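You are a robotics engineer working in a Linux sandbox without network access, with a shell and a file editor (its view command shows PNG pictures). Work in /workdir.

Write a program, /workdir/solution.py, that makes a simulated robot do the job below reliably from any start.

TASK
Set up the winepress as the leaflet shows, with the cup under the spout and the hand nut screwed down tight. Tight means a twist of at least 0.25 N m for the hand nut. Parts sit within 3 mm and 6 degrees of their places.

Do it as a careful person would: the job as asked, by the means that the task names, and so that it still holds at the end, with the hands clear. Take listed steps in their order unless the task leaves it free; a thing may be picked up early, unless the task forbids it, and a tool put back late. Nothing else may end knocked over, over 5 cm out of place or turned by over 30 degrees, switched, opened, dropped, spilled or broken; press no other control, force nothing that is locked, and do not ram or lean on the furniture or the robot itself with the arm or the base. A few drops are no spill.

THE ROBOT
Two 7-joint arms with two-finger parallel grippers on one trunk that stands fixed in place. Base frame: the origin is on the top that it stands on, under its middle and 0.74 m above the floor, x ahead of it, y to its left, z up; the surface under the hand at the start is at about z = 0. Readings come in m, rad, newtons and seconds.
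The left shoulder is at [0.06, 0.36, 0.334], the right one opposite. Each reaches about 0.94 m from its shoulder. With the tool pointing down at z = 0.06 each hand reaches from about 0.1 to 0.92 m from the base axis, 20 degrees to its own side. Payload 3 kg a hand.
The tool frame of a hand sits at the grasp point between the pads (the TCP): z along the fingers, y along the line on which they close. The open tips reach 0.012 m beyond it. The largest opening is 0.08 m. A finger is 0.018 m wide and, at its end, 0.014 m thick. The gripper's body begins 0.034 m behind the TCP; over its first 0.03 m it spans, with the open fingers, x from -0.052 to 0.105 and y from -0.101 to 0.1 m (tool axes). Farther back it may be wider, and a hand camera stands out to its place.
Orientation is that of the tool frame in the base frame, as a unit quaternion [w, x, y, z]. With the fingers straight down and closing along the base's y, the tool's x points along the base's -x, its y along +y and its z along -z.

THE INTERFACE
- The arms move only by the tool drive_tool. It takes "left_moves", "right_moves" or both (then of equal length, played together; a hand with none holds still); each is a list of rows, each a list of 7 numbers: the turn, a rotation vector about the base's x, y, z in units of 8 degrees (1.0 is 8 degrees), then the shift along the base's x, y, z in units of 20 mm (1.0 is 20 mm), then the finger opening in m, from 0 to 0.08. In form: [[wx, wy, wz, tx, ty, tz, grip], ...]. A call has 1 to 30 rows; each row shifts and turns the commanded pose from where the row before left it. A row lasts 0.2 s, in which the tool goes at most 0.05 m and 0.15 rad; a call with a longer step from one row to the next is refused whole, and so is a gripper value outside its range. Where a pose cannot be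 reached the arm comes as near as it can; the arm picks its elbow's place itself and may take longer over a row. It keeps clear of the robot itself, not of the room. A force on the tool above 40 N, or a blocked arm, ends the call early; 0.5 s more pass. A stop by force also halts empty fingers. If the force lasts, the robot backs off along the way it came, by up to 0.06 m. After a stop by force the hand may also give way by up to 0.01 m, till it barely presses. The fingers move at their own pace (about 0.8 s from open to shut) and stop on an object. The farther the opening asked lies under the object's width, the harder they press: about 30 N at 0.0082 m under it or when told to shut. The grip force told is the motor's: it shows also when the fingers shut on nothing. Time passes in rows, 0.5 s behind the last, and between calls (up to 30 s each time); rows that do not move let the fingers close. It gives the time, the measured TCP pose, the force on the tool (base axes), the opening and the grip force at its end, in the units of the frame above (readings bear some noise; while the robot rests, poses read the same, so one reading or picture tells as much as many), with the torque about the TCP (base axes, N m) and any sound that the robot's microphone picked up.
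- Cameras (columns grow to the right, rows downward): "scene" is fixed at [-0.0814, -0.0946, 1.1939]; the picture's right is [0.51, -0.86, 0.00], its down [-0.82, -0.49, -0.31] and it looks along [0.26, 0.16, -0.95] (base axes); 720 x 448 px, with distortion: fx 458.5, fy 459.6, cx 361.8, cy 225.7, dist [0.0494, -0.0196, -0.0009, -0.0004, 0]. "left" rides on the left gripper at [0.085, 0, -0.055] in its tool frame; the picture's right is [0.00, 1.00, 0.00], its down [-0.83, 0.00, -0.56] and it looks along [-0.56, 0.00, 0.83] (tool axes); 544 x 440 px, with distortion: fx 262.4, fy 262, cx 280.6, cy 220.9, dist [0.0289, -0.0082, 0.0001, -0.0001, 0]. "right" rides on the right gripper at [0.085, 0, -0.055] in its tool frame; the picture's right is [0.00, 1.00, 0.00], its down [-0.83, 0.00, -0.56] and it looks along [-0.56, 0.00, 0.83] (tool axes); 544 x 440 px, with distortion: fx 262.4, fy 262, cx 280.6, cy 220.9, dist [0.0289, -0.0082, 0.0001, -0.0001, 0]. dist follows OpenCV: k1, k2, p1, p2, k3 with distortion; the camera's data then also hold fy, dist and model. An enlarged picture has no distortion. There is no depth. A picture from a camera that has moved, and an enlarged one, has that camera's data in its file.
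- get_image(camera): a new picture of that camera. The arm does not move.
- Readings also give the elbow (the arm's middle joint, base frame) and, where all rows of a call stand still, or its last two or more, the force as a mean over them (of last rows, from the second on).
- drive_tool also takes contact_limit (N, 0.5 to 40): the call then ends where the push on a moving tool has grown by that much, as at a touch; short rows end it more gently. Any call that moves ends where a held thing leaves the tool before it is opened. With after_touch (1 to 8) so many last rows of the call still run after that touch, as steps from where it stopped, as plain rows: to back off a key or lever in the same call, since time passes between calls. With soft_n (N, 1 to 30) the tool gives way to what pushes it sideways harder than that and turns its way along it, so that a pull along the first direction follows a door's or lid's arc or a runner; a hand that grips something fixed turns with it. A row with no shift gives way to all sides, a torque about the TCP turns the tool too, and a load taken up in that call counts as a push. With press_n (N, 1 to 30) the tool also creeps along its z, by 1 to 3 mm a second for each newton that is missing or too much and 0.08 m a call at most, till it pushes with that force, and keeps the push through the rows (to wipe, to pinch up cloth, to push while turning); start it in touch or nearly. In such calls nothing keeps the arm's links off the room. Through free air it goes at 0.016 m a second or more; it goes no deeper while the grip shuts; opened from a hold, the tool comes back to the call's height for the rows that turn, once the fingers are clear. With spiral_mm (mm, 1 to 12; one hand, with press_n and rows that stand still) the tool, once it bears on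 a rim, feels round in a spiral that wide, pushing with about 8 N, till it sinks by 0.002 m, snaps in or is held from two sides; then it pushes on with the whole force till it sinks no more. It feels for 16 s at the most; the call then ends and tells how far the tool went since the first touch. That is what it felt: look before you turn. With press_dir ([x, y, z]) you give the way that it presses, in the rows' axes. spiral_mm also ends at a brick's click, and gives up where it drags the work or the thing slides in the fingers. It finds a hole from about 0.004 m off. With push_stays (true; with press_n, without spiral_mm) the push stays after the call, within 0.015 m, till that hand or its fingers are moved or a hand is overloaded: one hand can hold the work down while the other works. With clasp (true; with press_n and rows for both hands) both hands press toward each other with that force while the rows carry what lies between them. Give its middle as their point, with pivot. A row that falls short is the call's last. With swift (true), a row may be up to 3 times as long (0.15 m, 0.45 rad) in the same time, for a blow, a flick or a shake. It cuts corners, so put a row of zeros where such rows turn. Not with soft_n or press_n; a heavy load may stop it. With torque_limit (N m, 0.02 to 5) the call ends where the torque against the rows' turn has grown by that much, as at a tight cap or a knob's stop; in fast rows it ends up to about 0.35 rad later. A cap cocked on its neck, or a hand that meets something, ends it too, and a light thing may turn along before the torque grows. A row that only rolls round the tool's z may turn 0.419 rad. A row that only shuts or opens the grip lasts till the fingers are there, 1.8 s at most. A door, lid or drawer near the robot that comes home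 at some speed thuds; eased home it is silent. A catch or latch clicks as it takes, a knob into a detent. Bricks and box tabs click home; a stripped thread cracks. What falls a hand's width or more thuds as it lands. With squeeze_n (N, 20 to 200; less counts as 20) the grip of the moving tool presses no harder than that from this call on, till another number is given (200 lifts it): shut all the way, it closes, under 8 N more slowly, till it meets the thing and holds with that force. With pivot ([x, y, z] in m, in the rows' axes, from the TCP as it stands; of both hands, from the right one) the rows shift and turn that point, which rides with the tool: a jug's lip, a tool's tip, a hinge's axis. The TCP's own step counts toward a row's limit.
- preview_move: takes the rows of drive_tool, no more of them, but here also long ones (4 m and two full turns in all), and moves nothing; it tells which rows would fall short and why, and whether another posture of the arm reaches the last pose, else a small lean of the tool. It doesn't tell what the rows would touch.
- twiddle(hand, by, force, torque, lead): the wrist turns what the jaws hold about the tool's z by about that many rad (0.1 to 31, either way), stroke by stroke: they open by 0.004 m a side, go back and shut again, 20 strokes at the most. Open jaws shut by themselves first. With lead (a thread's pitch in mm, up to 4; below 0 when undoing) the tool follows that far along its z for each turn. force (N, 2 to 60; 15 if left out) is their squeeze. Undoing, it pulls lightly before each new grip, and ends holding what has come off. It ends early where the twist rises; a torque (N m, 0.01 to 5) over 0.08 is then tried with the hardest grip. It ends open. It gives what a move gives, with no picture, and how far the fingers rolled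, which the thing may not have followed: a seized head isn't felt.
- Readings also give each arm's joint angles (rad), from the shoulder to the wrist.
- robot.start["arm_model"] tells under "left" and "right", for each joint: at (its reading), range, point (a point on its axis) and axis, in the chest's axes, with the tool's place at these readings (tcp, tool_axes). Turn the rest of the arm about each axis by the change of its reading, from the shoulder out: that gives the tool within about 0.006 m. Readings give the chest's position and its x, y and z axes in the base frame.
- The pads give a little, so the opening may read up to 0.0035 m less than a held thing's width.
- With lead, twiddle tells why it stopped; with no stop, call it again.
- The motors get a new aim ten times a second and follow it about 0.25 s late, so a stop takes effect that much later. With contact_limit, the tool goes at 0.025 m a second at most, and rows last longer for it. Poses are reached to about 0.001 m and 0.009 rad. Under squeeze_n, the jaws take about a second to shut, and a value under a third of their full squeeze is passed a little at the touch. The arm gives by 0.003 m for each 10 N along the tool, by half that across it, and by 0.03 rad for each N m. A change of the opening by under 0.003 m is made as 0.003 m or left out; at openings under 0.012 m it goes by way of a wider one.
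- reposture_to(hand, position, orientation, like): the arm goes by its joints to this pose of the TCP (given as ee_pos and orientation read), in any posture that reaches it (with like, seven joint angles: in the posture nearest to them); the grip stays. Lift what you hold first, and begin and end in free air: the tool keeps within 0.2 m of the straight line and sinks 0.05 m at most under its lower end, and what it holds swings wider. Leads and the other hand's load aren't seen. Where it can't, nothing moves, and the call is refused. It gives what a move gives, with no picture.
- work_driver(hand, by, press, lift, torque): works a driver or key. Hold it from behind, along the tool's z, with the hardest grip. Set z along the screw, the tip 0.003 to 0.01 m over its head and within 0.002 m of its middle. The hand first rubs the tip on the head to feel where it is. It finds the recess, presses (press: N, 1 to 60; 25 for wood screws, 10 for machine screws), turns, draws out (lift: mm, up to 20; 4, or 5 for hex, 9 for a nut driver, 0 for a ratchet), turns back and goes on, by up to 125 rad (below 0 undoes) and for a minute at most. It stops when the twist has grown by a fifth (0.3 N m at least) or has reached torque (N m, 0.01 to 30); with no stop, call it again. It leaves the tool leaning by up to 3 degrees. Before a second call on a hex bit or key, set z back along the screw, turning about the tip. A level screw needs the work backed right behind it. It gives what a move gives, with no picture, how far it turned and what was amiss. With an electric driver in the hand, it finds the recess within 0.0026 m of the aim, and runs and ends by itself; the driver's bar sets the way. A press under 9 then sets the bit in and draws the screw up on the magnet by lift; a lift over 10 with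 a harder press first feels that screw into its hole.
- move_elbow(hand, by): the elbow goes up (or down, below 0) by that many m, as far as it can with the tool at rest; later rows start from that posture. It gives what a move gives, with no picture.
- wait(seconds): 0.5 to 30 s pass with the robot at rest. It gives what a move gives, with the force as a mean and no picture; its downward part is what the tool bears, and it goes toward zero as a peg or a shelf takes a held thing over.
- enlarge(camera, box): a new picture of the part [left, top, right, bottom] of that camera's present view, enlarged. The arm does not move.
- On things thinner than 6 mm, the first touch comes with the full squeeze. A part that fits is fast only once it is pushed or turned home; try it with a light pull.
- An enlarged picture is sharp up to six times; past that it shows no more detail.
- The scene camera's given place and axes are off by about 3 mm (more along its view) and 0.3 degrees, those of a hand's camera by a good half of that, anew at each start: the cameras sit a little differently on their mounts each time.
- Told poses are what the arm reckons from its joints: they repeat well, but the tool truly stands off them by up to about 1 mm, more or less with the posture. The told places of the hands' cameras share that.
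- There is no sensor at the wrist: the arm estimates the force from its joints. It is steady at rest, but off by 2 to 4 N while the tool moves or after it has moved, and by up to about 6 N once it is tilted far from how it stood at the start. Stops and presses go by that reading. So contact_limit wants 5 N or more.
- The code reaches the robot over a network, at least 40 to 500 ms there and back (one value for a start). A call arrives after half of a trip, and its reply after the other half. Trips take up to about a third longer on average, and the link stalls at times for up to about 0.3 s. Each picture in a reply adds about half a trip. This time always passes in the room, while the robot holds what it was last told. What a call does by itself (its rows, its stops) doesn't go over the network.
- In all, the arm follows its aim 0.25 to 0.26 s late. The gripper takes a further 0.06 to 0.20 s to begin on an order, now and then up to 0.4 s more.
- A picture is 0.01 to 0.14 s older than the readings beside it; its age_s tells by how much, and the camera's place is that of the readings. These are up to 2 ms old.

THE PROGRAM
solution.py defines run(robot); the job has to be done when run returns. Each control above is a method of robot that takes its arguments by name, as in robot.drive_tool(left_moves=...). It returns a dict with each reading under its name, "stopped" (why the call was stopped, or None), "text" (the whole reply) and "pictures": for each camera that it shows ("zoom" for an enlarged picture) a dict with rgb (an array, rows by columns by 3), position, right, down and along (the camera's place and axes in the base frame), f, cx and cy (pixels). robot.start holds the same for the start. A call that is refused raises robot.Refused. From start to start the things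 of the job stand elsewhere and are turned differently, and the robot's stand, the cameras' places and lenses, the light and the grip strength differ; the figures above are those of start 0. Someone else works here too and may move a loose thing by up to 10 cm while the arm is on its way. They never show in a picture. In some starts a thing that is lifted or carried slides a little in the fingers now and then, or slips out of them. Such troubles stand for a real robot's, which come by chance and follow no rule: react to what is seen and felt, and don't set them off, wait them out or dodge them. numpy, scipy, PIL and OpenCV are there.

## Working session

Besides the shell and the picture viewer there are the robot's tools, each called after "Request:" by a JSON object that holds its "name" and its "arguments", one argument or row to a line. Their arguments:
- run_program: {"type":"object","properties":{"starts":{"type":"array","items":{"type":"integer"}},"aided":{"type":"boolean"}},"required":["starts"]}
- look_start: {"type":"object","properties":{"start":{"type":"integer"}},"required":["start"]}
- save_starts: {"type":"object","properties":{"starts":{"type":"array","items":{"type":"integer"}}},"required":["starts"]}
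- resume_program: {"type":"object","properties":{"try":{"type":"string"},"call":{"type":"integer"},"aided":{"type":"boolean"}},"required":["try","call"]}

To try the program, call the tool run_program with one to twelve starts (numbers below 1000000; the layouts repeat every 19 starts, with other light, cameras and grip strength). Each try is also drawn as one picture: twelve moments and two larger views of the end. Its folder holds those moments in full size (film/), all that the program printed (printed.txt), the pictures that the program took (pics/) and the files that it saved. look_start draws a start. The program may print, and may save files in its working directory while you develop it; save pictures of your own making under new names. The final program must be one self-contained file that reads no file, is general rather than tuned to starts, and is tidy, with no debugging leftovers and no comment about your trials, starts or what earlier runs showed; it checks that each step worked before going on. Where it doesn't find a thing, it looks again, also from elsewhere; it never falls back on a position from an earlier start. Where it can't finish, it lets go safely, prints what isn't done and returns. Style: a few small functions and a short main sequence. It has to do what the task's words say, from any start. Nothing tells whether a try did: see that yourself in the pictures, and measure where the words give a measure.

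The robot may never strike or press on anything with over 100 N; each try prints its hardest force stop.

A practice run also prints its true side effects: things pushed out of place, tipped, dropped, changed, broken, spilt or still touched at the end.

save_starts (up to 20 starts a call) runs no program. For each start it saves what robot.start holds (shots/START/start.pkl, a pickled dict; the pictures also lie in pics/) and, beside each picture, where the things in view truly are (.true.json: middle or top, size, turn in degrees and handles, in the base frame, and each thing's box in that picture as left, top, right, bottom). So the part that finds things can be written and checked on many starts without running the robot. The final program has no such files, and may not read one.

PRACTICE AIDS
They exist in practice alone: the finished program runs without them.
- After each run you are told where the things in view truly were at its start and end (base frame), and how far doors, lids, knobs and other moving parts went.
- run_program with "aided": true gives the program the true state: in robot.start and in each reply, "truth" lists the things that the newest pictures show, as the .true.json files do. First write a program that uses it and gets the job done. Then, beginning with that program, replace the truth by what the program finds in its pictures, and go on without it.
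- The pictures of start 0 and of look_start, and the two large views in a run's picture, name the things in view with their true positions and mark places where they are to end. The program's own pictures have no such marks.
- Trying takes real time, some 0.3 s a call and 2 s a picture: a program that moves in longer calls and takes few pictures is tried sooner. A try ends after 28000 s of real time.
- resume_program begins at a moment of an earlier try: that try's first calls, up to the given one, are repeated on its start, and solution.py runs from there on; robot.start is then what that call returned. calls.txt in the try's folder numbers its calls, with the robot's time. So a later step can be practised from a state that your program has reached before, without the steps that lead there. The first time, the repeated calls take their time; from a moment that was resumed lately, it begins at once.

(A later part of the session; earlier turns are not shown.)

```bash
cd /workdir && wc -l src/*.py && cat mk.sh && cat src/a_*.py src/b_*.py
```

```text
  204 src/a_geom.py
  179 src/b_vis.py
   83 src/c_find.py
   91 src/d_parts.py
  162 src/e_arm.py
   82 src/f_hand.py
  123 src/g_bench.py
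  105 src/h_look.py
  282 src/i_work.py
 1311 total
#!/bin/sh
cd /workdir; cat src/[a-z]_*.py > solution.py
[ "$1" = final ] || cat dev/hook.py >> solution.py
python -m pyflakes solution.py 2>/dev/null | head; python -c "import ast;ast.parse(open('/workdir/solution.py').read())"; wc -l solution.py
"""Sets up the winepress: cup, half boards, two layers of blocks, plate, washer and hand nut.

Lengths are in metres, angles in radians, and poses are 4 x 4 matrices in the base frame.
"""
from contextlib import suppress
from dataclasses import dataclass
from functools import cached_property
from itertools import chain, product

import cv2
import numpy as np
from scipy import ndimage
from scipy.optimize import least_squares
from scipy.sparse.csgraph import shortest_path
from scipy.spatial import ConvexHull, cKDTree
from scipy.spatial.transform import Rotation

MM = 0.001
DEG = np.pi / 180
UP = np.array([0.0, 0.0, 1.0])
HANDS = ("left", "right")


# ---------------------------------------------------------------- poses and shapes

def frame(position=(0, 0, 0), turn=(0, 0, 0)):
    pose = np.eye(4)
    pose[:3, :3], pose[:3, 3] = Rotation.from_rotvec(turn).as_matrix(), position
    return pose


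def flat(x=0.0, y=0.0, z=0.0, yaw=0.0):
    return frame((x, y, z), (0, 0, yaw))


def tool(x, y, z, yaw=0.0, lean=0.0):
    """A hand that points down; its wrist leans toward the yaw's heading, away from its camera."""
    return flat(x, y, z, yaw) @ frame(turn=(0, np.pi + lean, 0))


def shifted(pose, by):
    return frame(by) @ pose


def apply(pose, points):
    return points @ pose[:3, :3].T + pose[:3, 3]


def inverse(pose):
    return np.linalg.inv(pose)


def yaw_of(pose):
    return np.arctan2(pose[1, 0], pose[0, 0])


def turn_between(a, b):
    return Rotation.from_matrix(b[:3, :3] @ a[:3, :3].T).as_rotvec()


def gap(a, b):
    return np.linalg.norm(a[:3, 3] - b[:3, 3])


def tilt_of(pose):
    return np.arccos(np.clip(pose[2, 2], -1, 1))


def unit(vectors):
    return vectors / (np.linalg.norm(vectors, axis=-1, keepdims=True) + 1e-12)


def box(x0, x1, y0, y1, z0, z1):
    """Corners of a box; like the other building blocks it takes millimetres."""
    return np.array(list(product((x0, x1), (y0, y1), (z0, z1)))) * MM


def circle(radius, z, x=0.0, y=0.0, start=0.0, end=2 * np.pi, count=49):
    angle = np.linspace(start, end, count)
    return np.c_[x + radius * np.cos(angle), y + radius * np.sin(angle), np.full(count, z)] * MM


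def disc(radius, z0, z1, **where):
    return np.r_[circle(radius, z0, **where), circle(radius, z1, **where)]


def rounded(radius, z, fillet, angles):
    """Rings along a rounded rim; the angles, in degrees, rise from the level."""
    return np.concatenate([circle(radius + fillet * np.cos(angle * DEG), z + fillet * np.sin(angle * DEG), count=33)
                           for angle in angles])


def around(solid, count):
    return [apply(flat(yaw=2 * np.pi * i / count), solid) for i in range(count)]


def mirrored(solid):
    return [solid, solid * (-1, 1, 1)]


def spaced(a, b, step):
    count = max(1, round(np.linalg.norm(b - a) / step))
    return a + (np.arange(count)[:, None] + 0.5) / count * (b - a)


class Shape:
    """A union of convex solids, with points along its edges and along the lines drawn on it.

    glints is the width of the thin bright lines on it, which are not to be taken for edges.
    """

    def __init__(self, solids, lines=(), step=1.5 * MM, glints=0.0):
        hulls = [ConvexHull(solid) for solid in solids]
        self.planes = [np.unique(hull.equations.round(7), axis=0) for hull in hulls]
        self.solids, self.corners, self.glints = solids, np.concatenate(solids), glints
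        self.middle = (self.corners.min(0) + self.corners.max(0)) / 2
        self.radius = np.linalg.norm(self.corners - self.middle, axis=1).max()
        rows = []
        for hull in hulls:
            for i, k in np.argwhere(hull.neighbors > np.arange(len(hull.neighbors))[:, None]):
                faces = hull.equations[[i, hull.neighbors[i, k]], :3]
                if faces[0] @ faces[1] < 0.9999:
                    a, b = hull.points[np.delete(hull.simplices[i], k)]
                    rows += [(point, unit(b - a), *faces) for point in spaced(a, b, step)]
        rows = np.array(rows)
        point, one, other = rows[:, 0], rows[:, 2], rows[:, 3]
        sides = (one - other, other - one, one + other)
        filled = sum(self.distance(point + 0.3 * MM * unit(side)) < -0.1 * MM for side in sides)
        self.sharp = (one * other).sum(1) < 0.85
        keep = np.where(self.sharp, filled % 2 == 0, filled == 0)
        drawn = [(point, unit(b - a), (0, 0, 0), (0, 0, 0))
                 for line in lines for a, b in zip(line, line[1:]) for point in spaced(a, b, step)]
        self.edges = np.concatenate([rows[keep], np.reshape(drawn, (-1, 4, 3))])
        self.sharp = np.r_[self.sharp[keep], np.ones(len(drawn), bool)]

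    @cached_property
    def skin(self):
        """About sixty points spread over the edges."""
        return self.edges[::len(self.edges) // 60 + 1, 0]

    def distance(self, points):
        """A lower bound of each point's distance from the shape, negative inside."""
        return np.min([(points @ planes[:, :3].T + planes[:, 3]).max(-1) for planes in self.planes], axis=0)

    def hides(self, eye, points, margin=-0.1 * MM):
        """Which points cannot be seen from the eye because the shape is in the way."""
        hidden = np.zeros(len(points), bool)
        for planes in self.planes:
            height = points @ planes[:, :3].T + planes[:, 3] - margin
            slope = (eye - points) @ planes[:, :3].T
            crossing = -height / np.where(np.abs(slope) < 1e-12, 1e-12, slope)
            enters = np.where(slope < 0, crossing, 0).max(1)
            hidden |= np.maximum(enters, 0) < np.minimum(np.where(slope < 0, 1, crossing).min(1), 1)
        return hidden

    def outline(self, eye):
        """Points and directions of the edges that show from the eye."""
        point, along, one, other = self.edges.transpose(1, 0, 2)
        front, back = (((eye - point) * face).sum(1) >= 0 for face in (one, other))
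        shows = np.flatnonzero(np.where(self.sharp, front | back, front != back))
        shows = shows[~self.hides(eye, point[shows])]
        return point[shows], along[shows]


def line(*points):
    return np.array(points) * MM


PRESS = Shape(
    [box(-114.6, 193.3, -104.3, 104.3, 0, 12), disc(99.6, 61.6, 81.2), box(95, 131, -10.8, 10.8, 60, 72),
     disc(77.8, 84.5, 96), disc(66.7, 96, 140), *around(box(68.8, 76.6, -9.9, 9.9, 96, 164.8), 20),
     np.r_[disc(8, 139, 245), circle(6, 247)]],
    [circle(32.2, 12, x=146.4), circle(34, 12, x=146.4), circle(95, 81.2), circle(77.8, 138.6), circle(77.8, 151.2)],
    step=3 * MM)
HALF_BOARD = Shape(
    [disc(66.3, 0, 14, start=0.0377, end=np.pi - 0.0377, count=33),
     np.r_[box(-19, 19, 26.5, 40.5, 14, 25), box(-16, 16, 26.5, 40.5, 25, 30)],
     *mirrored(np.r_[box(41.4, 50, 7.5, 29.5, 14, 14), box(44, 50, 7.5, 29.5, 14, 20)])],
    [circle(9.5, 14, start=0.27, end=np.pi - 0.27, count=13)])
BLOCK = Shape(
    [box(-50, 50, -10, 10, 4, 22),
     *[np.r_[box(*wide, -10, 10, low, low), box(*narrow, -10, 10, high, high)]
       for wide, narrow in (((-19.5, 19.5), (-17.6, 17.6)), ((40.7, 50), (42.5, 50)), ((-40.7, -50), (-42.5, -50)))
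       for low, high in ((4, 0), (22, 26))]])
PLATE = Shape([disc(43, 0, 6.5), disc(18, 6.5, 21)], [circle(8.8, 21)])
WASHER = Shape([disc(18, 0, 7)], [circle(10, 7)])
PEG_REST = Shape([box(-30, 30, -30, 30, 0, 2), disc(7, 2, 13)])
NUT = Shape([disc(24, 0, 24), *around(np.r_[disc(5.8, 2, 22, x=22.6, count=17), disc(4.2, 0, 24, x=22.6, count=17)], 6)],
            [circle(8.5, 24)])
CUP = Shape([np.r_[rounded(25, 3.5, 3.5, range(-90, 1, 30)), circle(29.1, 38.6, count=33)],
             rounded(28.5, 38.6, 1.2, range(-75, 76, 30))], [circle(27.5, 39.8)], glints=1.2 * MM)
LEAFLET = Shape(
    [np.r_[box(-210, 210, -96, -94, 3, 3), box(-210, 210, 52.4, 54.4, 265, 266)]],
    [line((50, -90.6, 14), (152, -90.6, 14), (152, -57.6, 72.5), (50, -57.6, 72.5), (50, -90.6, 14))], step=6 * MM)
FINGER = Shape([box(-9, 9, 0, 15, -6, 12), np.r_[box(-9, 9, 7, 15, -6, -6), box(-11, 11, 12, 27, -40, -25)]], step=5 * MM)
PRESS_BULK = Shape([box(-115, 194, -105, 105, 0, 13), disc(101, 12, 82, count=25), box(95, 131, -11, 11, 60, 72),
                    disc(79, 82, 140, count=25), *around(box(68, 77, -21, 21, 140, 165), 12),
                    disc(8, 140, 247, count=13)], step=1)
LEAFLET_BULK = Shape([np.r_[box(-210, 210, -96, 96, 0, 3), box(-210, 210, 52, 56, 265, 266)]], step=1)
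WALL = Shape([box(0, 300, -1500, 1500, -100, 1500)], step=1)
ARM_BASE = Shape([np.r_[disc(80, 0, 60, count=13), circle(60, 140, count=13), box(-110, 65, -108, 108, 0, 30)],
                  disc(60, 140, 390, count=13), box(-50, 50, -125, 125, 275, 385)], step=1)
POLE = Shape([disc(48, 0, 70, count=13), box(-125, 68, -25, 25, 65, 120),
              np.r_[circle(19, 100, x=-5, count=9), circle(19, 1100, x=-205, count=9)]], step=1)


# ---------------------------------------------------------------- pictures

TABLE_TINT = np.array([5.0, 0.06, 0.17])
TABLE_COLOUR = (-0.1, -0.01, 0.01), (0.6, 0.05, 0.05)
WALL_COLOUR = (-0.6, -0.23, 0.07), (0.8, 0.07, 0.15)
POMACE_COLOUR = (-1.2, 0.5, -0.6), (0.6, 0.3, 0.25)


@dataclass(eq=False)
class Thing:
    shape: Shape
    pose: np.ndarray
    score: float = 1.0

    @property
    def middle(self):
        return apply(self.pose, self.shape.middle)

    def distance(self, points):
        return self.shape.distance(apply(inverse(self.pose), points))

    def hides(self, eye, points, margin=0.5 * MM):
        back = inverse(self.pose)
        return self.shape.hides(apply(back, eye), apply(back, points), margin)


def camera_pose(data):
    pose = np.eye(4)
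    pose[:3] = np.transpose([data[key] for key in ("right", "down", "along", "position")])
    return pose


class Picture:
    """An undistorted picture, the camera's pose, and the things known to block its view."""

    def __init__(self, data, pose, blockers=()):
        self.data, self.pose, self.eye, self.blockers = data, pose, pose[:3, 3], list(blockers)
        self.focus, self.centre = data["f"], np.array([data["cx"], data["cy"]])
        self.rgb = np.asarray(data["rgb"], np.float32)
        self.size = np.array(self.rgb.shape[1::-1])

    def relative_to(self, origin):
        """The same picture, with all places told in that frame."""
        back = inverse(origin)
        return Picture(self.data, back @ self.pose, [Thing(each.shape, back @ each.pose) for each in self.blockers])

    def project(self, points):
        local = (points - self.eye) @ self.pose[:3, :3]
        return self.centre + self.focus * local[..., :2] / np.maximum(local[..., 2:], 1e-4)

    def covers(self, pixels, border=3):
        return ((pixels >= border) & (pixels < self.size - 1 - border)).all(-1)

    def pixels_per_metre(self, point):
        return self.focus / ((point - self.eye) @ self.pose[:3, 2])

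    def shows(self, points, others=()):
        seen = self.covers(self.project(points))
        for thing in [*self.blockers, *others]:
            seen[seen] = ~thing.hides(self.eye, points[seen])
        return seen

    def has_good_view(self, thing, others=(), share=0.95):
        line_of_sight = self.eye - thing.middle
        return (np.linalg.norm(line_of_sight) < 0.8 and unit(line_of_sight)[2] > 0.45
                and self.shows(apply(thing.pose, thing.shape.corners), others).mean() >= share)

    def edges_of(self, thing, others=()):
        """The thing's edge points in view (in its own frame), and their normals in the picture."""
        local, along = thing.shape.outline(apply(inverse(thing.pose), self.eye))
        points = apply(thing.pose, local)
        run = self.project(apply(thing.pose, local + 0.1 * MM * along)) - self.project(points)
        seen = self.shows(points, others)
        return local[seen], unit(run[seen])[:, ::-1] * (1, -1)

    def slopes(self, thing, grain=0.0):
        """The colours' slopes along the rows and columns, fit for finding the thing to within the grain."""
        scale = np.clip(self.pixels_per_metre(thing.middle), 0, 12 / MM)
        blur, glints = max(1.0, 0.6 * grain * scale), 2 * round(thing.shape.glints * scale / 2) + 1
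        plain = cv2.morphologyEx(self.rgb, cv2.MORPH_OPEN, cv2.getStructuringElement(cv2.MORPH_ELLIPSE, (glints, glints)))
        smooth = cv2.GaussianBlur(np.sqrt(plain + 10), (0, 0), blur)
        return [cv2.Sobel(smooth, cv2.CV_32F, *way) * (blur / 8) for way in ((1, 0), (0, 1))]

    def mask(self, things):
        mask = np.zeros(self.rgb.shape[:2], np.uint8)
        for thing in things:
            for solid in thing.shape.solids:
                points = apply(thing.pose, solid)
                points = points[(points - self.eye) @ self.pose[:3, 2] > 0.01]
                if len(points) > 2:
                    cv2.fillConvexPoly(mask, cv2.convexHull(self.project(points).round().astype(np.int32)), 1)
        return mask

    @cached_property
    def tints(self):
        """Brightness, red over green and green over blue, each against the table's own."""
        red, green, blue = np.log(cv2.GaussianBlur(self.rgb, (0, 0), 0.7) + 3).transpose(2, 0, 1)
        tints = np.dstack([green, red - green, green - blue])
        beige = (np.abs(tints - TABLE_TINT) < (0.7, 0.09, 0.1)).all(-1)
        return tints - (np.median(tints[beige], axis=0) if beige.mean() > 0.03 else TABLE_TINT)

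    def likeness(self, colour):
        usual, spread = colour
        return np.exp(-0.5 * (np.square((self.tints - usual) / spread).sum(-1) / 2) ** 2).astype(np.float32)


def sample(image, pixels):
    pixels = pixels.astype(np.float32)
    return cv2.remap(image, pixels[..., 0], pixels[..., 1], cv2.INTER_LINEAR, borderMode=cv2.BORDER_REPLICATE)


def edge_strength(slopes, pixels, normals):
    """How clearly an edge runs through the pixels, square to the normals; from 0 to 1."""
    sx, sy = (sample(slope, pixels) for slope in slopes)
    nx, ny = normals[:, None, :1], normals[:, None, 1:]
    across, aslant = (np.linalg.norm(part, axis=-1) for part in (sx * nx + sy * ny, sx * ny - sy * nx))
    strength = np.maximum(across - aslant, 0)
    return strength / (strength + 0.25)


def search(picture, thing, reach, yaws=(0,), others=(), grain=1.5 * MM):
    """The level shift and turn of the thing at which its edges meet the picture's best."""
    slopes = picture.slopes(thing, grain)
    steps = np.arange(-round(reach / grain), round(reach / grain) + 1) * grain
    shifts = np.array([(x, y, 0) for x, y in product(steps, steps) if np.hypot(x, y) <= reach + grain / 2])
    best = Thing(thing.shape, thing.pose, 0.0)
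    for yaw in yaws:
        pose = frame(thing.middle) @ flat(yaw=yaw) @ frame(-thing.middle) @ thing.pose
        local, normals = picture.edges_of(Thing(thing.shape, pose), others)
        if len(local) < 20:
            continue
        thin = slice(None, None, len(local) // 250 + 1)
        pixels = picture.project(apply(pose, local[thin])[:, None] + shifts)
        scores = (edge_strength(slopes, pixels, normals[thin]) * picture.covers(pixels)).mean(0)
        if scores.max() > best.score:
            best = Thing(thing.shape, shifted(pose, shifts[scores.argmax()]), scores.max())
    return best


def nearest_edges(slopes, pixels, normals, spread):
    """For each point, the distance along its normal to a near and clear edge, and how clear that is."""
    steps = np.arange(-np.ceil(2.5 * spread), np.ceil(2.5 * spread) + 1)
    profile = edge_strength(slopes, pixels[:, None] + steps[:, None] * normals[:, None], normals)
    before, peak, after = profile[:, :-2], profile[:, 1:-1], profile[:, 2:]
    merit = peak * ((peak >= before) & (peak > after)) * np.exp(-0.5 * (steps[1:-1] / spread) ** 2)
    at = np.arange(len(pixels)), merit.argmax(1)
    fraction = 0.5 * (before - after)[at] / np.minimum((before + after - 2 * peak)[at], -1e-6)
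    return steps[1:-1][at[1]] + np.clip(fraction, -0.5, 0.5), peak[at] * (merit[at] > 0)


def fit(picture, thing, slack, others=(), reach=2 * MM):
    """Refines a pose on the picture's edges.

    slack tells how far it may well be off: along the base's x, y, z, then about them.
    The score is the share of the thing's edges that the picture bears out.
    """
    slopes, scale = picture.slopes(thing), picture.pixels_per_metre(thing.middle)
    change, stiffness, pose = np.zeros(6), np.diag(1 / np.square(slack)), thing.pose
    for i, spread in enumerate(np.geomspace(np.clip(reach * scale, 2, 30), 1.5, 8).tolist() + [1.5] * 2):
        if i % 4 == 0:
            local, normals = picture.edges_of(Thing(thing.shape, pose), others)
            if len(local) < 20:
                return Thing(thing.shape, pose, 0.0)
        points = apply(pose, local)
        pixels = picture.project(points)
        miss, clear = nearest_edges(slopes, pixels, normals, spread)
        pull = np.stack([((picture.project(points + 1e-5 * axis) - pixels) * normals).sum(1) / 1e-5
                         for axis in np.eye(3)], axis=1)
        effect = np.c_[pull, np.cross(points - apply(pose, thing.shape.middle), pull)]
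        step = np.zeros(6)
        for _ in range(4):
            weight = (clear / spread / (1 + ((miss - effect @ step) / (0.6 * spread)) ** 2)) ** 2 * 200 / len(miss)
            step = np.linalg.solve(effect.T * weight @ effect + stiffness,
                                   effect.T @ (weight * miss) - stiffness @ change)
        change += step
        pose = frame(thing.middle + change[:3], change[3:]) @ frame(-thing.middle) @ thing.pose
    return Thing(thing.shape, pose, np.mean((np.abs(miss) < max(1.5, 0.35 * MM * scale)) & (clear > 0.25)))
```

```bash
cd /workdir && cat src/c_*.py src/d_*.py
```

```text
# ---------------------------------------------------------------- finding things

STANDING = [30 * MM, 30 * MM, 0.3 * MM, 0.1 * DEG, 0.1 * DEG, 20 * DEG]
GRID = np.stack(np.meshgrid(np.arange(-0.2, 1.1, 0.004), np.arange(-0.9, 0.9, 0.004), indexing="ij"), -1)


def from_above(picture, image, z):
    """The image's values on GRID at that height; zero where the picture does not reach."""
    pixels = picture.project(np.dstack([GRID, np.full(GRID.shape[:2], z)]))
    return sample(image, pixels) * picture.covers(pixels)


def peaks(values, width, least):
    """The places on GRID where the smoothed values peak, the highest first."""
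    smooth = cv2.GaussianBlur(values.astype(np.float32), (0, 0), width / 0.004)
    found = (smooth > least) & (smooth == ndimage.maximum_filter(smooth, 11))
    return GRID[found][np.argsort(-smooth[found])]


def find_wall(pictures):
    """A frame on the table's far edge, where the green wall begins, with x into the wall."""
    green, border, rise = [], [], []
    for picture in pictures:
        wall = cv2.GaussianBlur(from_above(picture, picture.likeness(WALL_COLOUR), 0), (0, 0), 1.5)
        table = ndimage.binary_dilation(from_above(picture, picture.likeness(TABLE_COLOUR), 0) > 0.2, iterations=5)
        slope = np.dstack(np.gradient(wall))
        steep = table & (np.linalg.norm(slope, axis=-1) > 0.03)
        green.append(GRID[wall > 0.6]), border.append(GRID[steep]), rise.append(slope[steep])
    green, border, rise = (np.concatenate(each) for each in (green, border, rise))
    bounds, best = np.arange(0.3, 1.3, 0.004), (15, None)
    for yaw in np.arange(-80, 80, 0.5) * DEG:
        way = np.array([np.cos(yaw), np.sin(yaw)])
        edge = np.histogram(border @ way, bounds, weights=(rise @ way) * (unit(rise) @ way > 0.9))[0]
        merit = np.convolve(edge, (1, 2, 1), "same") - 0.01 * np.searchsorted(np.sort(green @ way), bounds[1:] - 0.02)
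        if merit.max() > best[0]:
            best = merit.max(), flat(yaw=yaw) @ flat(x=bounds[merit.argmax()])
    return best[1]


def find_press(picture):
    for spot in peaks(from_above(picture, picture.likeness(POMACE_COLOUR), 0.14), 0.04, 0.25)[:1]:
        basket = search(picture, Thing(PRESS, flat(*spot)), 0.04, np.arange(0, 18, 3) * DEG, grain=3 * MM)
        basket = fit(picture, basket, STANDING, reach=3 * MM)
        return max((fit(picture, Thing(PRESS, basket.pose @ flat(yaw=stave * 18 * DEG)), STANDING)
                    for stave in range(20)), key=lambda thing: thing.score)
    return Thing(PRESS, flat(), 0.0)


def find_leaflet(picture, wall, others):
    """It stands along the wall. The score counts edges out of view as missing."""
    best = Thing(LEAFLET, flat(), 0.0)
    for along in np.arange(-1.1, 1.1, 0.08):
        guess = Thing(LEAFLET, wall @ flat(-0.14, along, 0, -90 * DEG))
        if len(picture.edges_of(guess, others)[0]) > 60:
            found = fit(picture, search(picture, guess, 0.06, np.arange(-9, 10, 3) * DEG, others, 6 * MM),
                        STANDING, others, 6 * MM)
            found.score *= len(picture.edges_of(found, others)[0]) / len(LEAFLET.outline(np.array([0, -1, 1]))[0])
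            best = max(best, found, key=lambda thing: thing.score)
    return best


def refit(picture, thing, reach, swing=0.0, others=()):
    """Finds a standing thing again, within that reach and swing of where it is thought to be."""
    yaws = np.linspace(-swing, swing, 2 * round(swing / (5 * DEG)) + 1)
    return fit(picture, search(picture, thing, reach, yaws, others, max(1.5 * MM, reach / 10)), STANDING, others)


def guesses(picture, kind, known):
    """Poses on the table, outside the known things, at which a part of that kind may be."""
    table = cv2.erode((picture.likeness(TABLE_COLOUR) > 0.5).astype(np.uint8), np.ones((7, 7)))
    if table.any():
        cv2.fillConvexPoly(table, cv2.convexHull(cv2.findNonZero(table)), 1)
    free = table > cv2.dilate(picture.mask([*picture.blockers, *known]), np.ones((5, 5)))
    tinted = from_above(picture, picture.likeness(kind.colour) * free, 0.015)
    yaws = np.arange(0, 360 / kind.turns, 8) * DEG if kind.turns else [0]
    for spot in peaks(tinted, 0.3 * kind.shape.radius, 0.15)[:8]:
        for stance in kind.stances:
            guess = Thing(kind.shape, flat(*(spot - apply(stance, kind.shape.middle)[:2])) @ stance)
            if picture.has_good_view(guess, known, 0.5):
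                guess = search(picture, guess, 0.012 + 0.3 * kind.shape.radius, yaws, known, 2.5 * MM)
                yield fit(picture, guess, STANDING, known, 3 * MM)


# ---------------------------------------------------------------- the parts and their seats

@dataclass(eq=False)
class Grasp:
    """The hand's pose in a part's frame, the part's width between the pads, and the opening to come in with."""
    pose: np.ndarray
    width: float
    gape: float


def pinch(width, sole, x=0, y=0, yaw=0, lean=0, spare=24):
    """A grasp in mm and degrees: the pads' middle over x, y, and the lowest edge of the finger tips at sole."""
    height = sole + 7 * np.cos(lean * DEG) + 9 * abs(np.sin(lean * DEG))
    pose = tool(x * MM, y * MM, height * MM, yaw * DEG, lean * DEG) @ frame((0, 0, -5 * MM))
    return Grasp(pose, width * MM, min(width + spare, 80) * MM)


@dataclass(eq=False)
class Kind:
    """A kind of loose part.

    turns: in how many turns about its axis it looks the same (0: in any).
    grasps: ways to take it off the table. stances: how it may rest there.
    """
    name: str
    shape: Shape
    count: int
    colour: tuple
    turns: int
    grasps: list
    stances: tuple = (flat(),)
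    squeeze: float = 200

    def same_poses(self, pose):
        count = self.turns or 18
        return [pose @ flat(yaw=2 * np.pi * i / count) for i in range(count)]


LEANS = (0, 22, 10, 33, 45, 60, -12, -25)
PLATES = Kind("pressure plate", PLATE, 1, ((-1.3, -0.02, -0.1), (0.35, 0.05, 0.06)), 0,
              [pinch(36, 8.5, lean=lean) for lean in LEANS])
NUTS = Kind("hand nut", NUT, 1, ((-0.75, 0.68, -0.02), (0.5, 0.2, 0.1)), 6,
            [pinch(50, 5, yaw=30, lean=lean) for lean in LEANS])
HALF_BOARDS = Kind("half board", HALF_BOARD, 2, ((-0.2, 0.22, 0.28), (0.22, 0.05, 0.08)), 1,
                   [pinch(width, 15, 0, 33.5, yaw + back, lean, spare) for lean in LEANS for back in (0, 180)
                    for width, yaw, spare in ((14, 0, 24), (38, 90, 13))])
BLOCKS = Kind("block", BLOCK, 4, ((-0.7, 0.28, 0.2), (0.35, 0.09, 0.14)), 2,
              [pinch(20, 7, x, lean=lean) for x in (0, -35, 35) for lean in LEANS])
WASHERS = Kind("washer", WASHER, 1, ((-0.2, 0.17, 0.56), (0.4, 0.08, 0.13)), 0,
               [pinch(36, 1, lean=lean) for lean in LEANS[:5]], (flat(z=0.008), flat()))
CUPS = Kind("cup", CUP, 1, ((-0.4, -0.02, -0.09), (0.4, 0.035, 0.045)), 0,
            [pinch(58, 15, lean=lean) for lean in LEANS], squeeze=20)
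KINDS = {kind.shape: kind for kind in (PLATES, NUTS, HALF_BOARDS, BLOCKS, WASHERS, CUPS)}


@dataclass(eq=False)
class Step:
    """A step of the leaflet.

    seats: where the parts go, in the press's frame (x from the spindle toward the spout).
    grasps: those that leave the hand room at the seat.
    way: offsets from the seat through which the part comes in; it is aligned at the last one.
    play: by how much the fingers open to let go.
    """
    name: str
    kind: Kind
    seats: list
    grasps: list
    way: list
    play: float = 12 * MM


STEPS = [
    Step("cup under the spout", CUPS, [flat(0.1464, 0, 0.012)], [pinch(58, 15, lean=lean) for lean in (-25, 22, 45)],
         [(0.03, 0, 0.075), (0.025, 0, 0.004), (0, 0, 0.004)]),
    Step("half boards", HALF_BOARDS, [flat(z=0.14), flat(z=0.14, yaw=np.pi)],
         [pinch(14, 14.8, 11.5, 33.5, 0, 30), pinch(14, 14.8, -11.5, 33.5, 180, 30)],
         [(0, 0.02, 0.125), (0, 0.02, 0.034), (0, 0.002, 0.032)], 5 * MM),
    Step("lower blocks", BLOCKS, [flat(0.03, 0, 0.154, np.pi / 2), flat(-0.03, 0, 0.154, np.pi / 2)],
         [pinch(20, 17.3, 42), pinch(20, 14, 44, lean=20), pinch(20, 13, 46, lean=40)],
         [(0, 0, 0.115), (0, 0, 0.024)], 6 * MM),
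    Step("upper blocks", BLOCKS, [flat(0, 0.03, 0.172), flat(0, -0.03, 0.172)],
         [pinch(20, 11, 40), pinch(20, 11, 32, lean=20), pinch(20, 11, 25, lean=45)],
         [(0, 0, 0.097), (0, 0, 0.015)], 6 * MM),
    Step("pressure plate", PLATES, [flat(z=0.198)], PLATES.grasps[:2], [(0, 0, 0.087), (0, 0, 0.055)]),
    Step("washer", WASHERS, [flat(z=0.219)], WASHERS.grasps[:1], [(0, 0, 0.066), (0, 0, 0.034)]),
    Step("hand nut", NUTS, [flat(z=0.238)], NUTS.grasps[:2], [(0, 0, 0.05), (0, 0, 0.015)]),
]
NUT_DOWN = flat(z=0.226)
```

```bash
cd /workdir && cat src/e_*.py src/f_*.py
```

```text
# ---------------------------------------------------------------- the arms

EASY = np.array([0, -0.3, 0, 2.3, 0, 1.2, -0.8])
PARKED = np.array([-0.3, -0.8, 0, 1.45, 0, 2.2, -0.8])
CAMERA = frame((0.085, 0, -0.055), (0, -34.17 * DEG, 0)) @ flat(yaw=np.pi / 2)
HAND_SPHERES = np.array(
    [(0, y, z, 21) for y in range(-82, 83, 20) for z in (-54, -85)]
    + [(-36, 0, -57, 21), (-36, 0, -70, 21), (88, 0, -61, 24), (55, 0, -79, 14), (0, 0, -130, 48), (0, 0, -185, 52),
       (0, 62, -130, 28), (0, -62, -130, 28)]) * MM
FOREARM_SPHERES = np.array([(300, 0, 66), (230, 0, 62), (165, 35, 52), (115, 72, 38), (65, 82, 42), (0, 75, 60),
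                            (0, 0, 58)]) * MM
FINGER_SPHERES = np.array([(3, 7.5, 4.5, 7.5), (-3, 7.5, 4.5, 7.5), (0, 9, -7, 9), (0, 16, -22, 12)]) * MM


def fingers(pose, opening):
    return [Thing(FINGER, pose @ flat(yaw=yaw) @ flat(y=opening / 2)) for yaw in (0, np.pi)]


def aimed(orientation, target, distance):
    """The hand's pose, turned like the one given, that puts the target in the middle of its camera's view."""
    return shifted(orientation, target - apply(orientation @ CAMERA, distance * UP))


class Arm:
    """An arm's kinematics, for many postures at once."""

    def __init__(self, start, hand):
        model, chest = start["arm_model"][hand], np.array(start["chest position"])
        self.at, self.limits = np.array(model["at"]), np.transpose(model["range"])
        self.points, self.axes = model["point"] + chest, unit(np.array(model["axis"], float))
        self.side = np.sign(self.axes[0, 2])
        self.tool = frame(model["tcp"] + chest, Rotation.from_matrix(np.transpose(model["tool_axes"])).as_rotvec())

    def forward(self, postures):
        """The hand's poses, and each joint's place and axis."""
        turn, shift, points, axes = np.tile(np.eye(3), (len(postures), 1, 1)), 0, [], []
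        for point, axis, angle in zip(self.points, self.axes, (postures - self.at).T):
            points.append(turn @ point + shift), axes.append(turn @ axis)
            turn = turn @ Rotation.from_rotvec(angle[:, None] * axis).as_matrix()
            shift = points[-1] - turn @ point
        poses = np.tile(np.eye(4), (len(postures), 1, 1))
        poses[:, :3, :3], poses[:, :3, 3] = turn, shift
        return poses @ self.tool, np.stack(points, 1), np.stack(axes, 1)

    def solve(self, postures, goals, rounds):
        """Postures near the given ones that reach the goals, and by how much they miss them."""
        for left in range(rounds, -1, -1):
            poses, points, axes = self.forward(postures)
            turn = Rotation.from_matrix(goals[:, :3, :3] @ poses[:, :3, :3].transpose(0, 2, 1)).as_rotvec()
            miss = np.c_[goals[:, :3, 3] - poses[:, :3, 3], turn]
            if not left:
                return postures, np.abs(miss).max(1)
            moves = np.concatenate([np.cross(axes, poses[:, None, :3, 3] - points), axes], 2)
            undo = moves @ np.linalg.inv(moves.transpose(0, 2, 1) @ moves + 1e-4 * np.eye(6))
            low, high = np.maximum(0.4 - np.abs(postures[None] - self.limits[:, None]), 0)
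            wish = (low - high) * (left > 4)
            step = wish + (undo @ (miss - (wish[:, None] @ moves)[:, 0])[..., None])[..., 0]
            postures = np.clip(postures + step / np.maximum(1, np.abs(step).max(1, keepdims=True) / 0.3), *self.limits)

    def postures_for(self, goals, swivel):
        """Postures that reach the goals, with the elbow swung aside by about the swivel."""
        reach = goals[:, :2, 3] - self.points[0, :2]
        heading, yaw = np.arctan2(reach[:, 1], reach[:, 0]), np.arctan2(-goals[:, 0, 1], goals[:, 1, 1])
        postures = np.tile(EASY + swivel * np.array([-0.9, 0.4 * swivel, 1, 0, -0.5, 0, 0]), (len(goals), 1))
        postures[:, 0] += self.side * heading
        postures[:, 6] += (self.side * (heading - yaw) - EASY[6] + np.pi) % (2 * np.pi) - np.pi
        return self.solve(np.clip(postures, *self.limits), goals, 24)

    def spheres(self, postures, opening, load=None):
        """Centres and radii of spheres that wrap the arm, its hand and what that carries."""
        poses, points, axes = self.forward(postures)
        jaw = FINGER_SPHERES + (0, opening / 2, 0, 0)
        parts = [HAND_SPHERES, jaw, jaw * (1, -1, 1, 1)]
        if load:
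            parts.append(np.c_[apply(load.pose, load.shape.skin), np.zeros(len(load.shape.skin))])
        hand = np.concatenate(parts)
        shoulder, upper, elbow, wrist, roll = (points[:, i] for i in (1, 2, 3, 5, 6))
        forearm = axes[:, 4] * np.sign(((wrist - elbow) * axes[:, 4]).sum(1, keepdims=True))
        links = [((shoulder + 3 * upper) / 4, 0.068), (upper, 0.068), (roll - 0.107 * poses[:, :3, 2], 0.052)]
        links += [(elbow + side * axes[:, 3], 0.066) for side in (-0.055, 0, 0.055)]
        links += [(wrist - back * forearm + self.side * aside * axes[:, 5], radius)
                  for back, aside, radius in FOREARM_SPHERES]
        centres = np.concatenate([hand[:, :3] @ poses[:, :3, :3].transpose(0, 2, 1) + poses[:, None, :3, 3],
                                  np.stack([centre for centre, _ in links], 1)], 1)
        return centres, np.r_[hand[:, 3], [radius for _, radius in links]]


@dataclass
class Mover:
    """Plans for one arm among obstacles, each given with the berth it wants, and the other arm's spheres."""
    arm: Arm
    opening: float
    load: Thing
    obstacles: list
    other_arm: tuple

    def clearance(self, postures, floor):
        centres, radii = self.arm.spheres(postures, self.opening, self.load)
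        room = np.full(centres.shape[:2], 0.05)
        radii = np.broadcast_to(radii, room.shape)
        for thing, berth in self.obstacles:
            near = np.linalg.norm(centres - thing.middle, axis=-1) - radii < thing.shape.radius + berth + 0.05
            room[near] = np.minimum(room[near], thing.distance(centres[near]) - radii[near] - berth)
        distance, which = cKDTree(self.other_arm[0][0]).query(centres, 3)
        room = np.minimum(room, (distance - self.other_arm[1][which]).min(-1) - radii - 0.015)
        return np.minimum(room, 5 * (centres[..., 2] - radii - floor)).min(1)

    def trace(self, postures, ways, floor=-5 * MM):
        """Follows each way in straight lines; gives how comfortable that is, or -inf where it cannot be done."""
        trail, worst = [postures], 0
        for a, b in zip(ways.transpose(1, 0, 2, 3), ways.transpose(1, 0, 2, 3)[1:]):
            count = int(np.linalg.norm((b - a)[:, :3, 3], axis=1).max() / 0.04) + 1
            for share in np.arange(1, count + 1) / count:
                goals = b.copy()
                goals[:, :3, 3] = (a + share * (b - a))[:, :3, 3]
                postures, miss = self.arm.solve(postures, goals, 3)
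                trail.append(postures)
                worst = np.maximum(worst, miss)
        trail = np.array(trail)
        slack = np.minimum(trail - self.arm.limits[0] - (0, 0, 0, 0.35, 0, 0, 0), self.arm.limits[1] - trail).min((0, 2))
        able = (worst < MM) & (slack > 0.04)
        room = np.full(len(ways), -1.0)
        if able.any():
            room[able] = self.clearance(trail[:, able].reshape(-1, 7), floor).reshape(len(trail), -1).min(0)
        comfort = np.minimum(slack / 0.3, 1) + np.minimum(room / 0.015, 1) - 0.1 * np.abs(trail[-1][:, [2, 4]]).sum(1)
        return np.where(able & (room > 0), comfort, -np.inf)

    def rate(self, ways):
        """For each way, the comfort of the best posture to begin it in, and that posture."""
        ways = np.array(ways)
        comforts, starts = np.full(len(ways), -np.inf), np.zeros((len(ways), 7))
        for swivel in (0, 0.7, -0.7, 1.5, -1.5):
            postures, miss = self.arm.postures_for(ways[:, 0], swivel)
            tried = np.flatnonzero((miss < MM) & (comforts < 1.5))
            if len(tried):
                comfort = self.trace(postures[tried], ways[tried])
                better = tried[comfort > comforts[tried]]
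                comforts[tried], starts[better] = np.maximum(comforts[tried], comfort), postures[better]
        return comforts, starts

    def route(self, start, goal, floor):
        """Postures to go through, joint by joint, from the start to the goal; None if there is no free route."""
        ends = np.array([start, goal] * 3)
        raised = self.arm.forward(ends)[0]
        raised[:, 2, 3] = np.maximum(raised[:, 2, 3] + np.repeat((0.05, 0.1, 0.15), 2), np.repeat((0.2, 0.33, 0.45), 2))
        folded = [np.r_[posture[0], PARKED[1:6], posture[6]] for posture in (start, goal, (start + goal) / 2)]
        nodes = np.r_[ends[:2], self.arm.solve(ends, raised, 12)[0], folded, [PARKED, EASY]]
        a, b = np.triu_indices(len(nodes), 1)
        shares = np.linspace(0, 1, 21)[:, None, None]
        room = self.clearance((nodes[a] + shares * (nodes[b] - nodes[a])).reshape(-1, 7), floor).reshape(21, -1)
        free = room.min(0) > np.minimum(0, np.where(a == 0, room[0] - MM, 0))
        cost = np.zeros((len(nodes), len(nodes)))
        cost[a, b] = free * (0.5 + np.abs(nodes[a] - nodes[b]).max(1) + 30 * np.maximum(0.03 - room, 0).sum(0))
        length, before = shortest_path(cost, directed=False, return_predecessors=True, indices=0)
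        if np.isinf(length[1]):
            return None
        route = [1]
        while before[route[0]] != 0:
            route.insert(0, before[route[0]])
        return nodes[route]


# ---------------------------------------------------------------- the robot's controls

class Trouble(Exception):
    """Something did not go as planned; the message tells what."""


class Hand:
    """An arm with its gripper and camera.

    load: what it holds, in the tool's frame. way_out: the poses that lead from where it is back into free air.
    mount: how its camera sits off its told place. drift: how the pose reading is off the camera's steadier one.
    """

    def __init__(self, robot, name):
        self.robot, self.name, self.arm = robot, name, Arm(robot.start, name)
        self.readings, self.lens = dict(robot.start), robot.start["pictures"][name]
        self.opening, self.load, self.way_out = 0.08, None, []
        self.mount, self.drift = np.eye(4), np.eye(4)
        self.attempt, self.failures = None, []

    def call(self, control, **arguments):
        """Runs a control; gives why it was stopped, or None."""
        try:
            self.readings.update(getattr(self.robot, control)(**arguments))
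        except self.robot.Refused as refusal:
            raise Trouble(f"{control} was refused: {refusal}") from None
        return self.readings["stopped"]

    def reading(self, name):
        return np.array(self.readings[f"{self.name}_{name}"])

    @property
    def posture(self):
        return self.reading("joint angles")

    @property
    def pose(self):
        turn = Rotation.from_quat(np.roll(self.reading("orientation"), -1)).as_rotvec()
        return frame(self.reading("ee_pos"), turn) @ self.drift

    @property
    def held(self):
        return Thing(self.load.shape, self.pose @ self.load.pose)

    def drive(self, goal, **guards):
        turn, shift = turn_between(self.pose, goal), (goal - self.pose)[:3, 3]
        count = int(max(np.linalg.norm(shift) / 0.02, np.linalg.norm(turn) / 0.08)) + 1
        row = [*(turn / count / (8 * DEG)).tolist(), *(shift / count / 0.02).tolist(), self.opening]
        return self.call("drive_tool", **{f"{self.name}_moves": [row] * min(count, 30)}, **guards)

    def feel(self, goal):
        """Goes toward the goal till it is there or touches something; gives the distance left."""
        for _ in range(4):
            before = self.pose
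            if not self.drive(goal, contact_limit=8) or gap(before, self.pose) < 1.5 * MM:
                break
        return gap(self.pose, goal)

    def grip(self, opening, **limits):
        self.opening = float(min(opening, 0.08))
        self.call("drive_tool", **{f"{self.name}_moves": [[0, 0, 0, 0, 0, 0, self.opening]]}, **limits)

    def jump(self, posture):
        goal, self.drift = self.arm.forward(posture[None])[0][0], np.eye(4)
        return self.call("reposture_to", hand=self.name, position=goal[:3, 3].tolist(), like=posture.tolist(),
                         orientation=np.roll(Rotation.from_matrix(goal[:3, :3]).as_quat(), 1).tolist())

    def picture(self, thing=None):
        """The camera's whole view, or the part of it around the thing."""
        size = np.array(np.shape(self.lens["rgb"])[1::-1])
        middle, half = size / 2, size / 2
        if thing:
            pixels = Picture(self.lens, self.pose @ CAMERA).project(apply(thing.pose, thing.shape.corners))
            low, high = np.clip(pixels.min(0), 0, size), np.clip(pixels.max(0), 0, size)
            half = half * np.clip(1.35 * ((high - low) / size).max(), 0.2, 1)
            middle = np.clip((low + high) / 2, half, size - half)
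        self.call("enlarge", camera=self.name, box=np.r_[middle - half, middle + half].round().astype(int).tolist())
        data = self.readings["pictures"]["zoom"]
        self.drift = self.drift @ inverse(self.pose) @ camera_pose(data) @ inverse(CAMERA)
        return Picture(data, camera_pose(data) @ self.mount, fingers(self.pose, self.reading("grip_width")))
```

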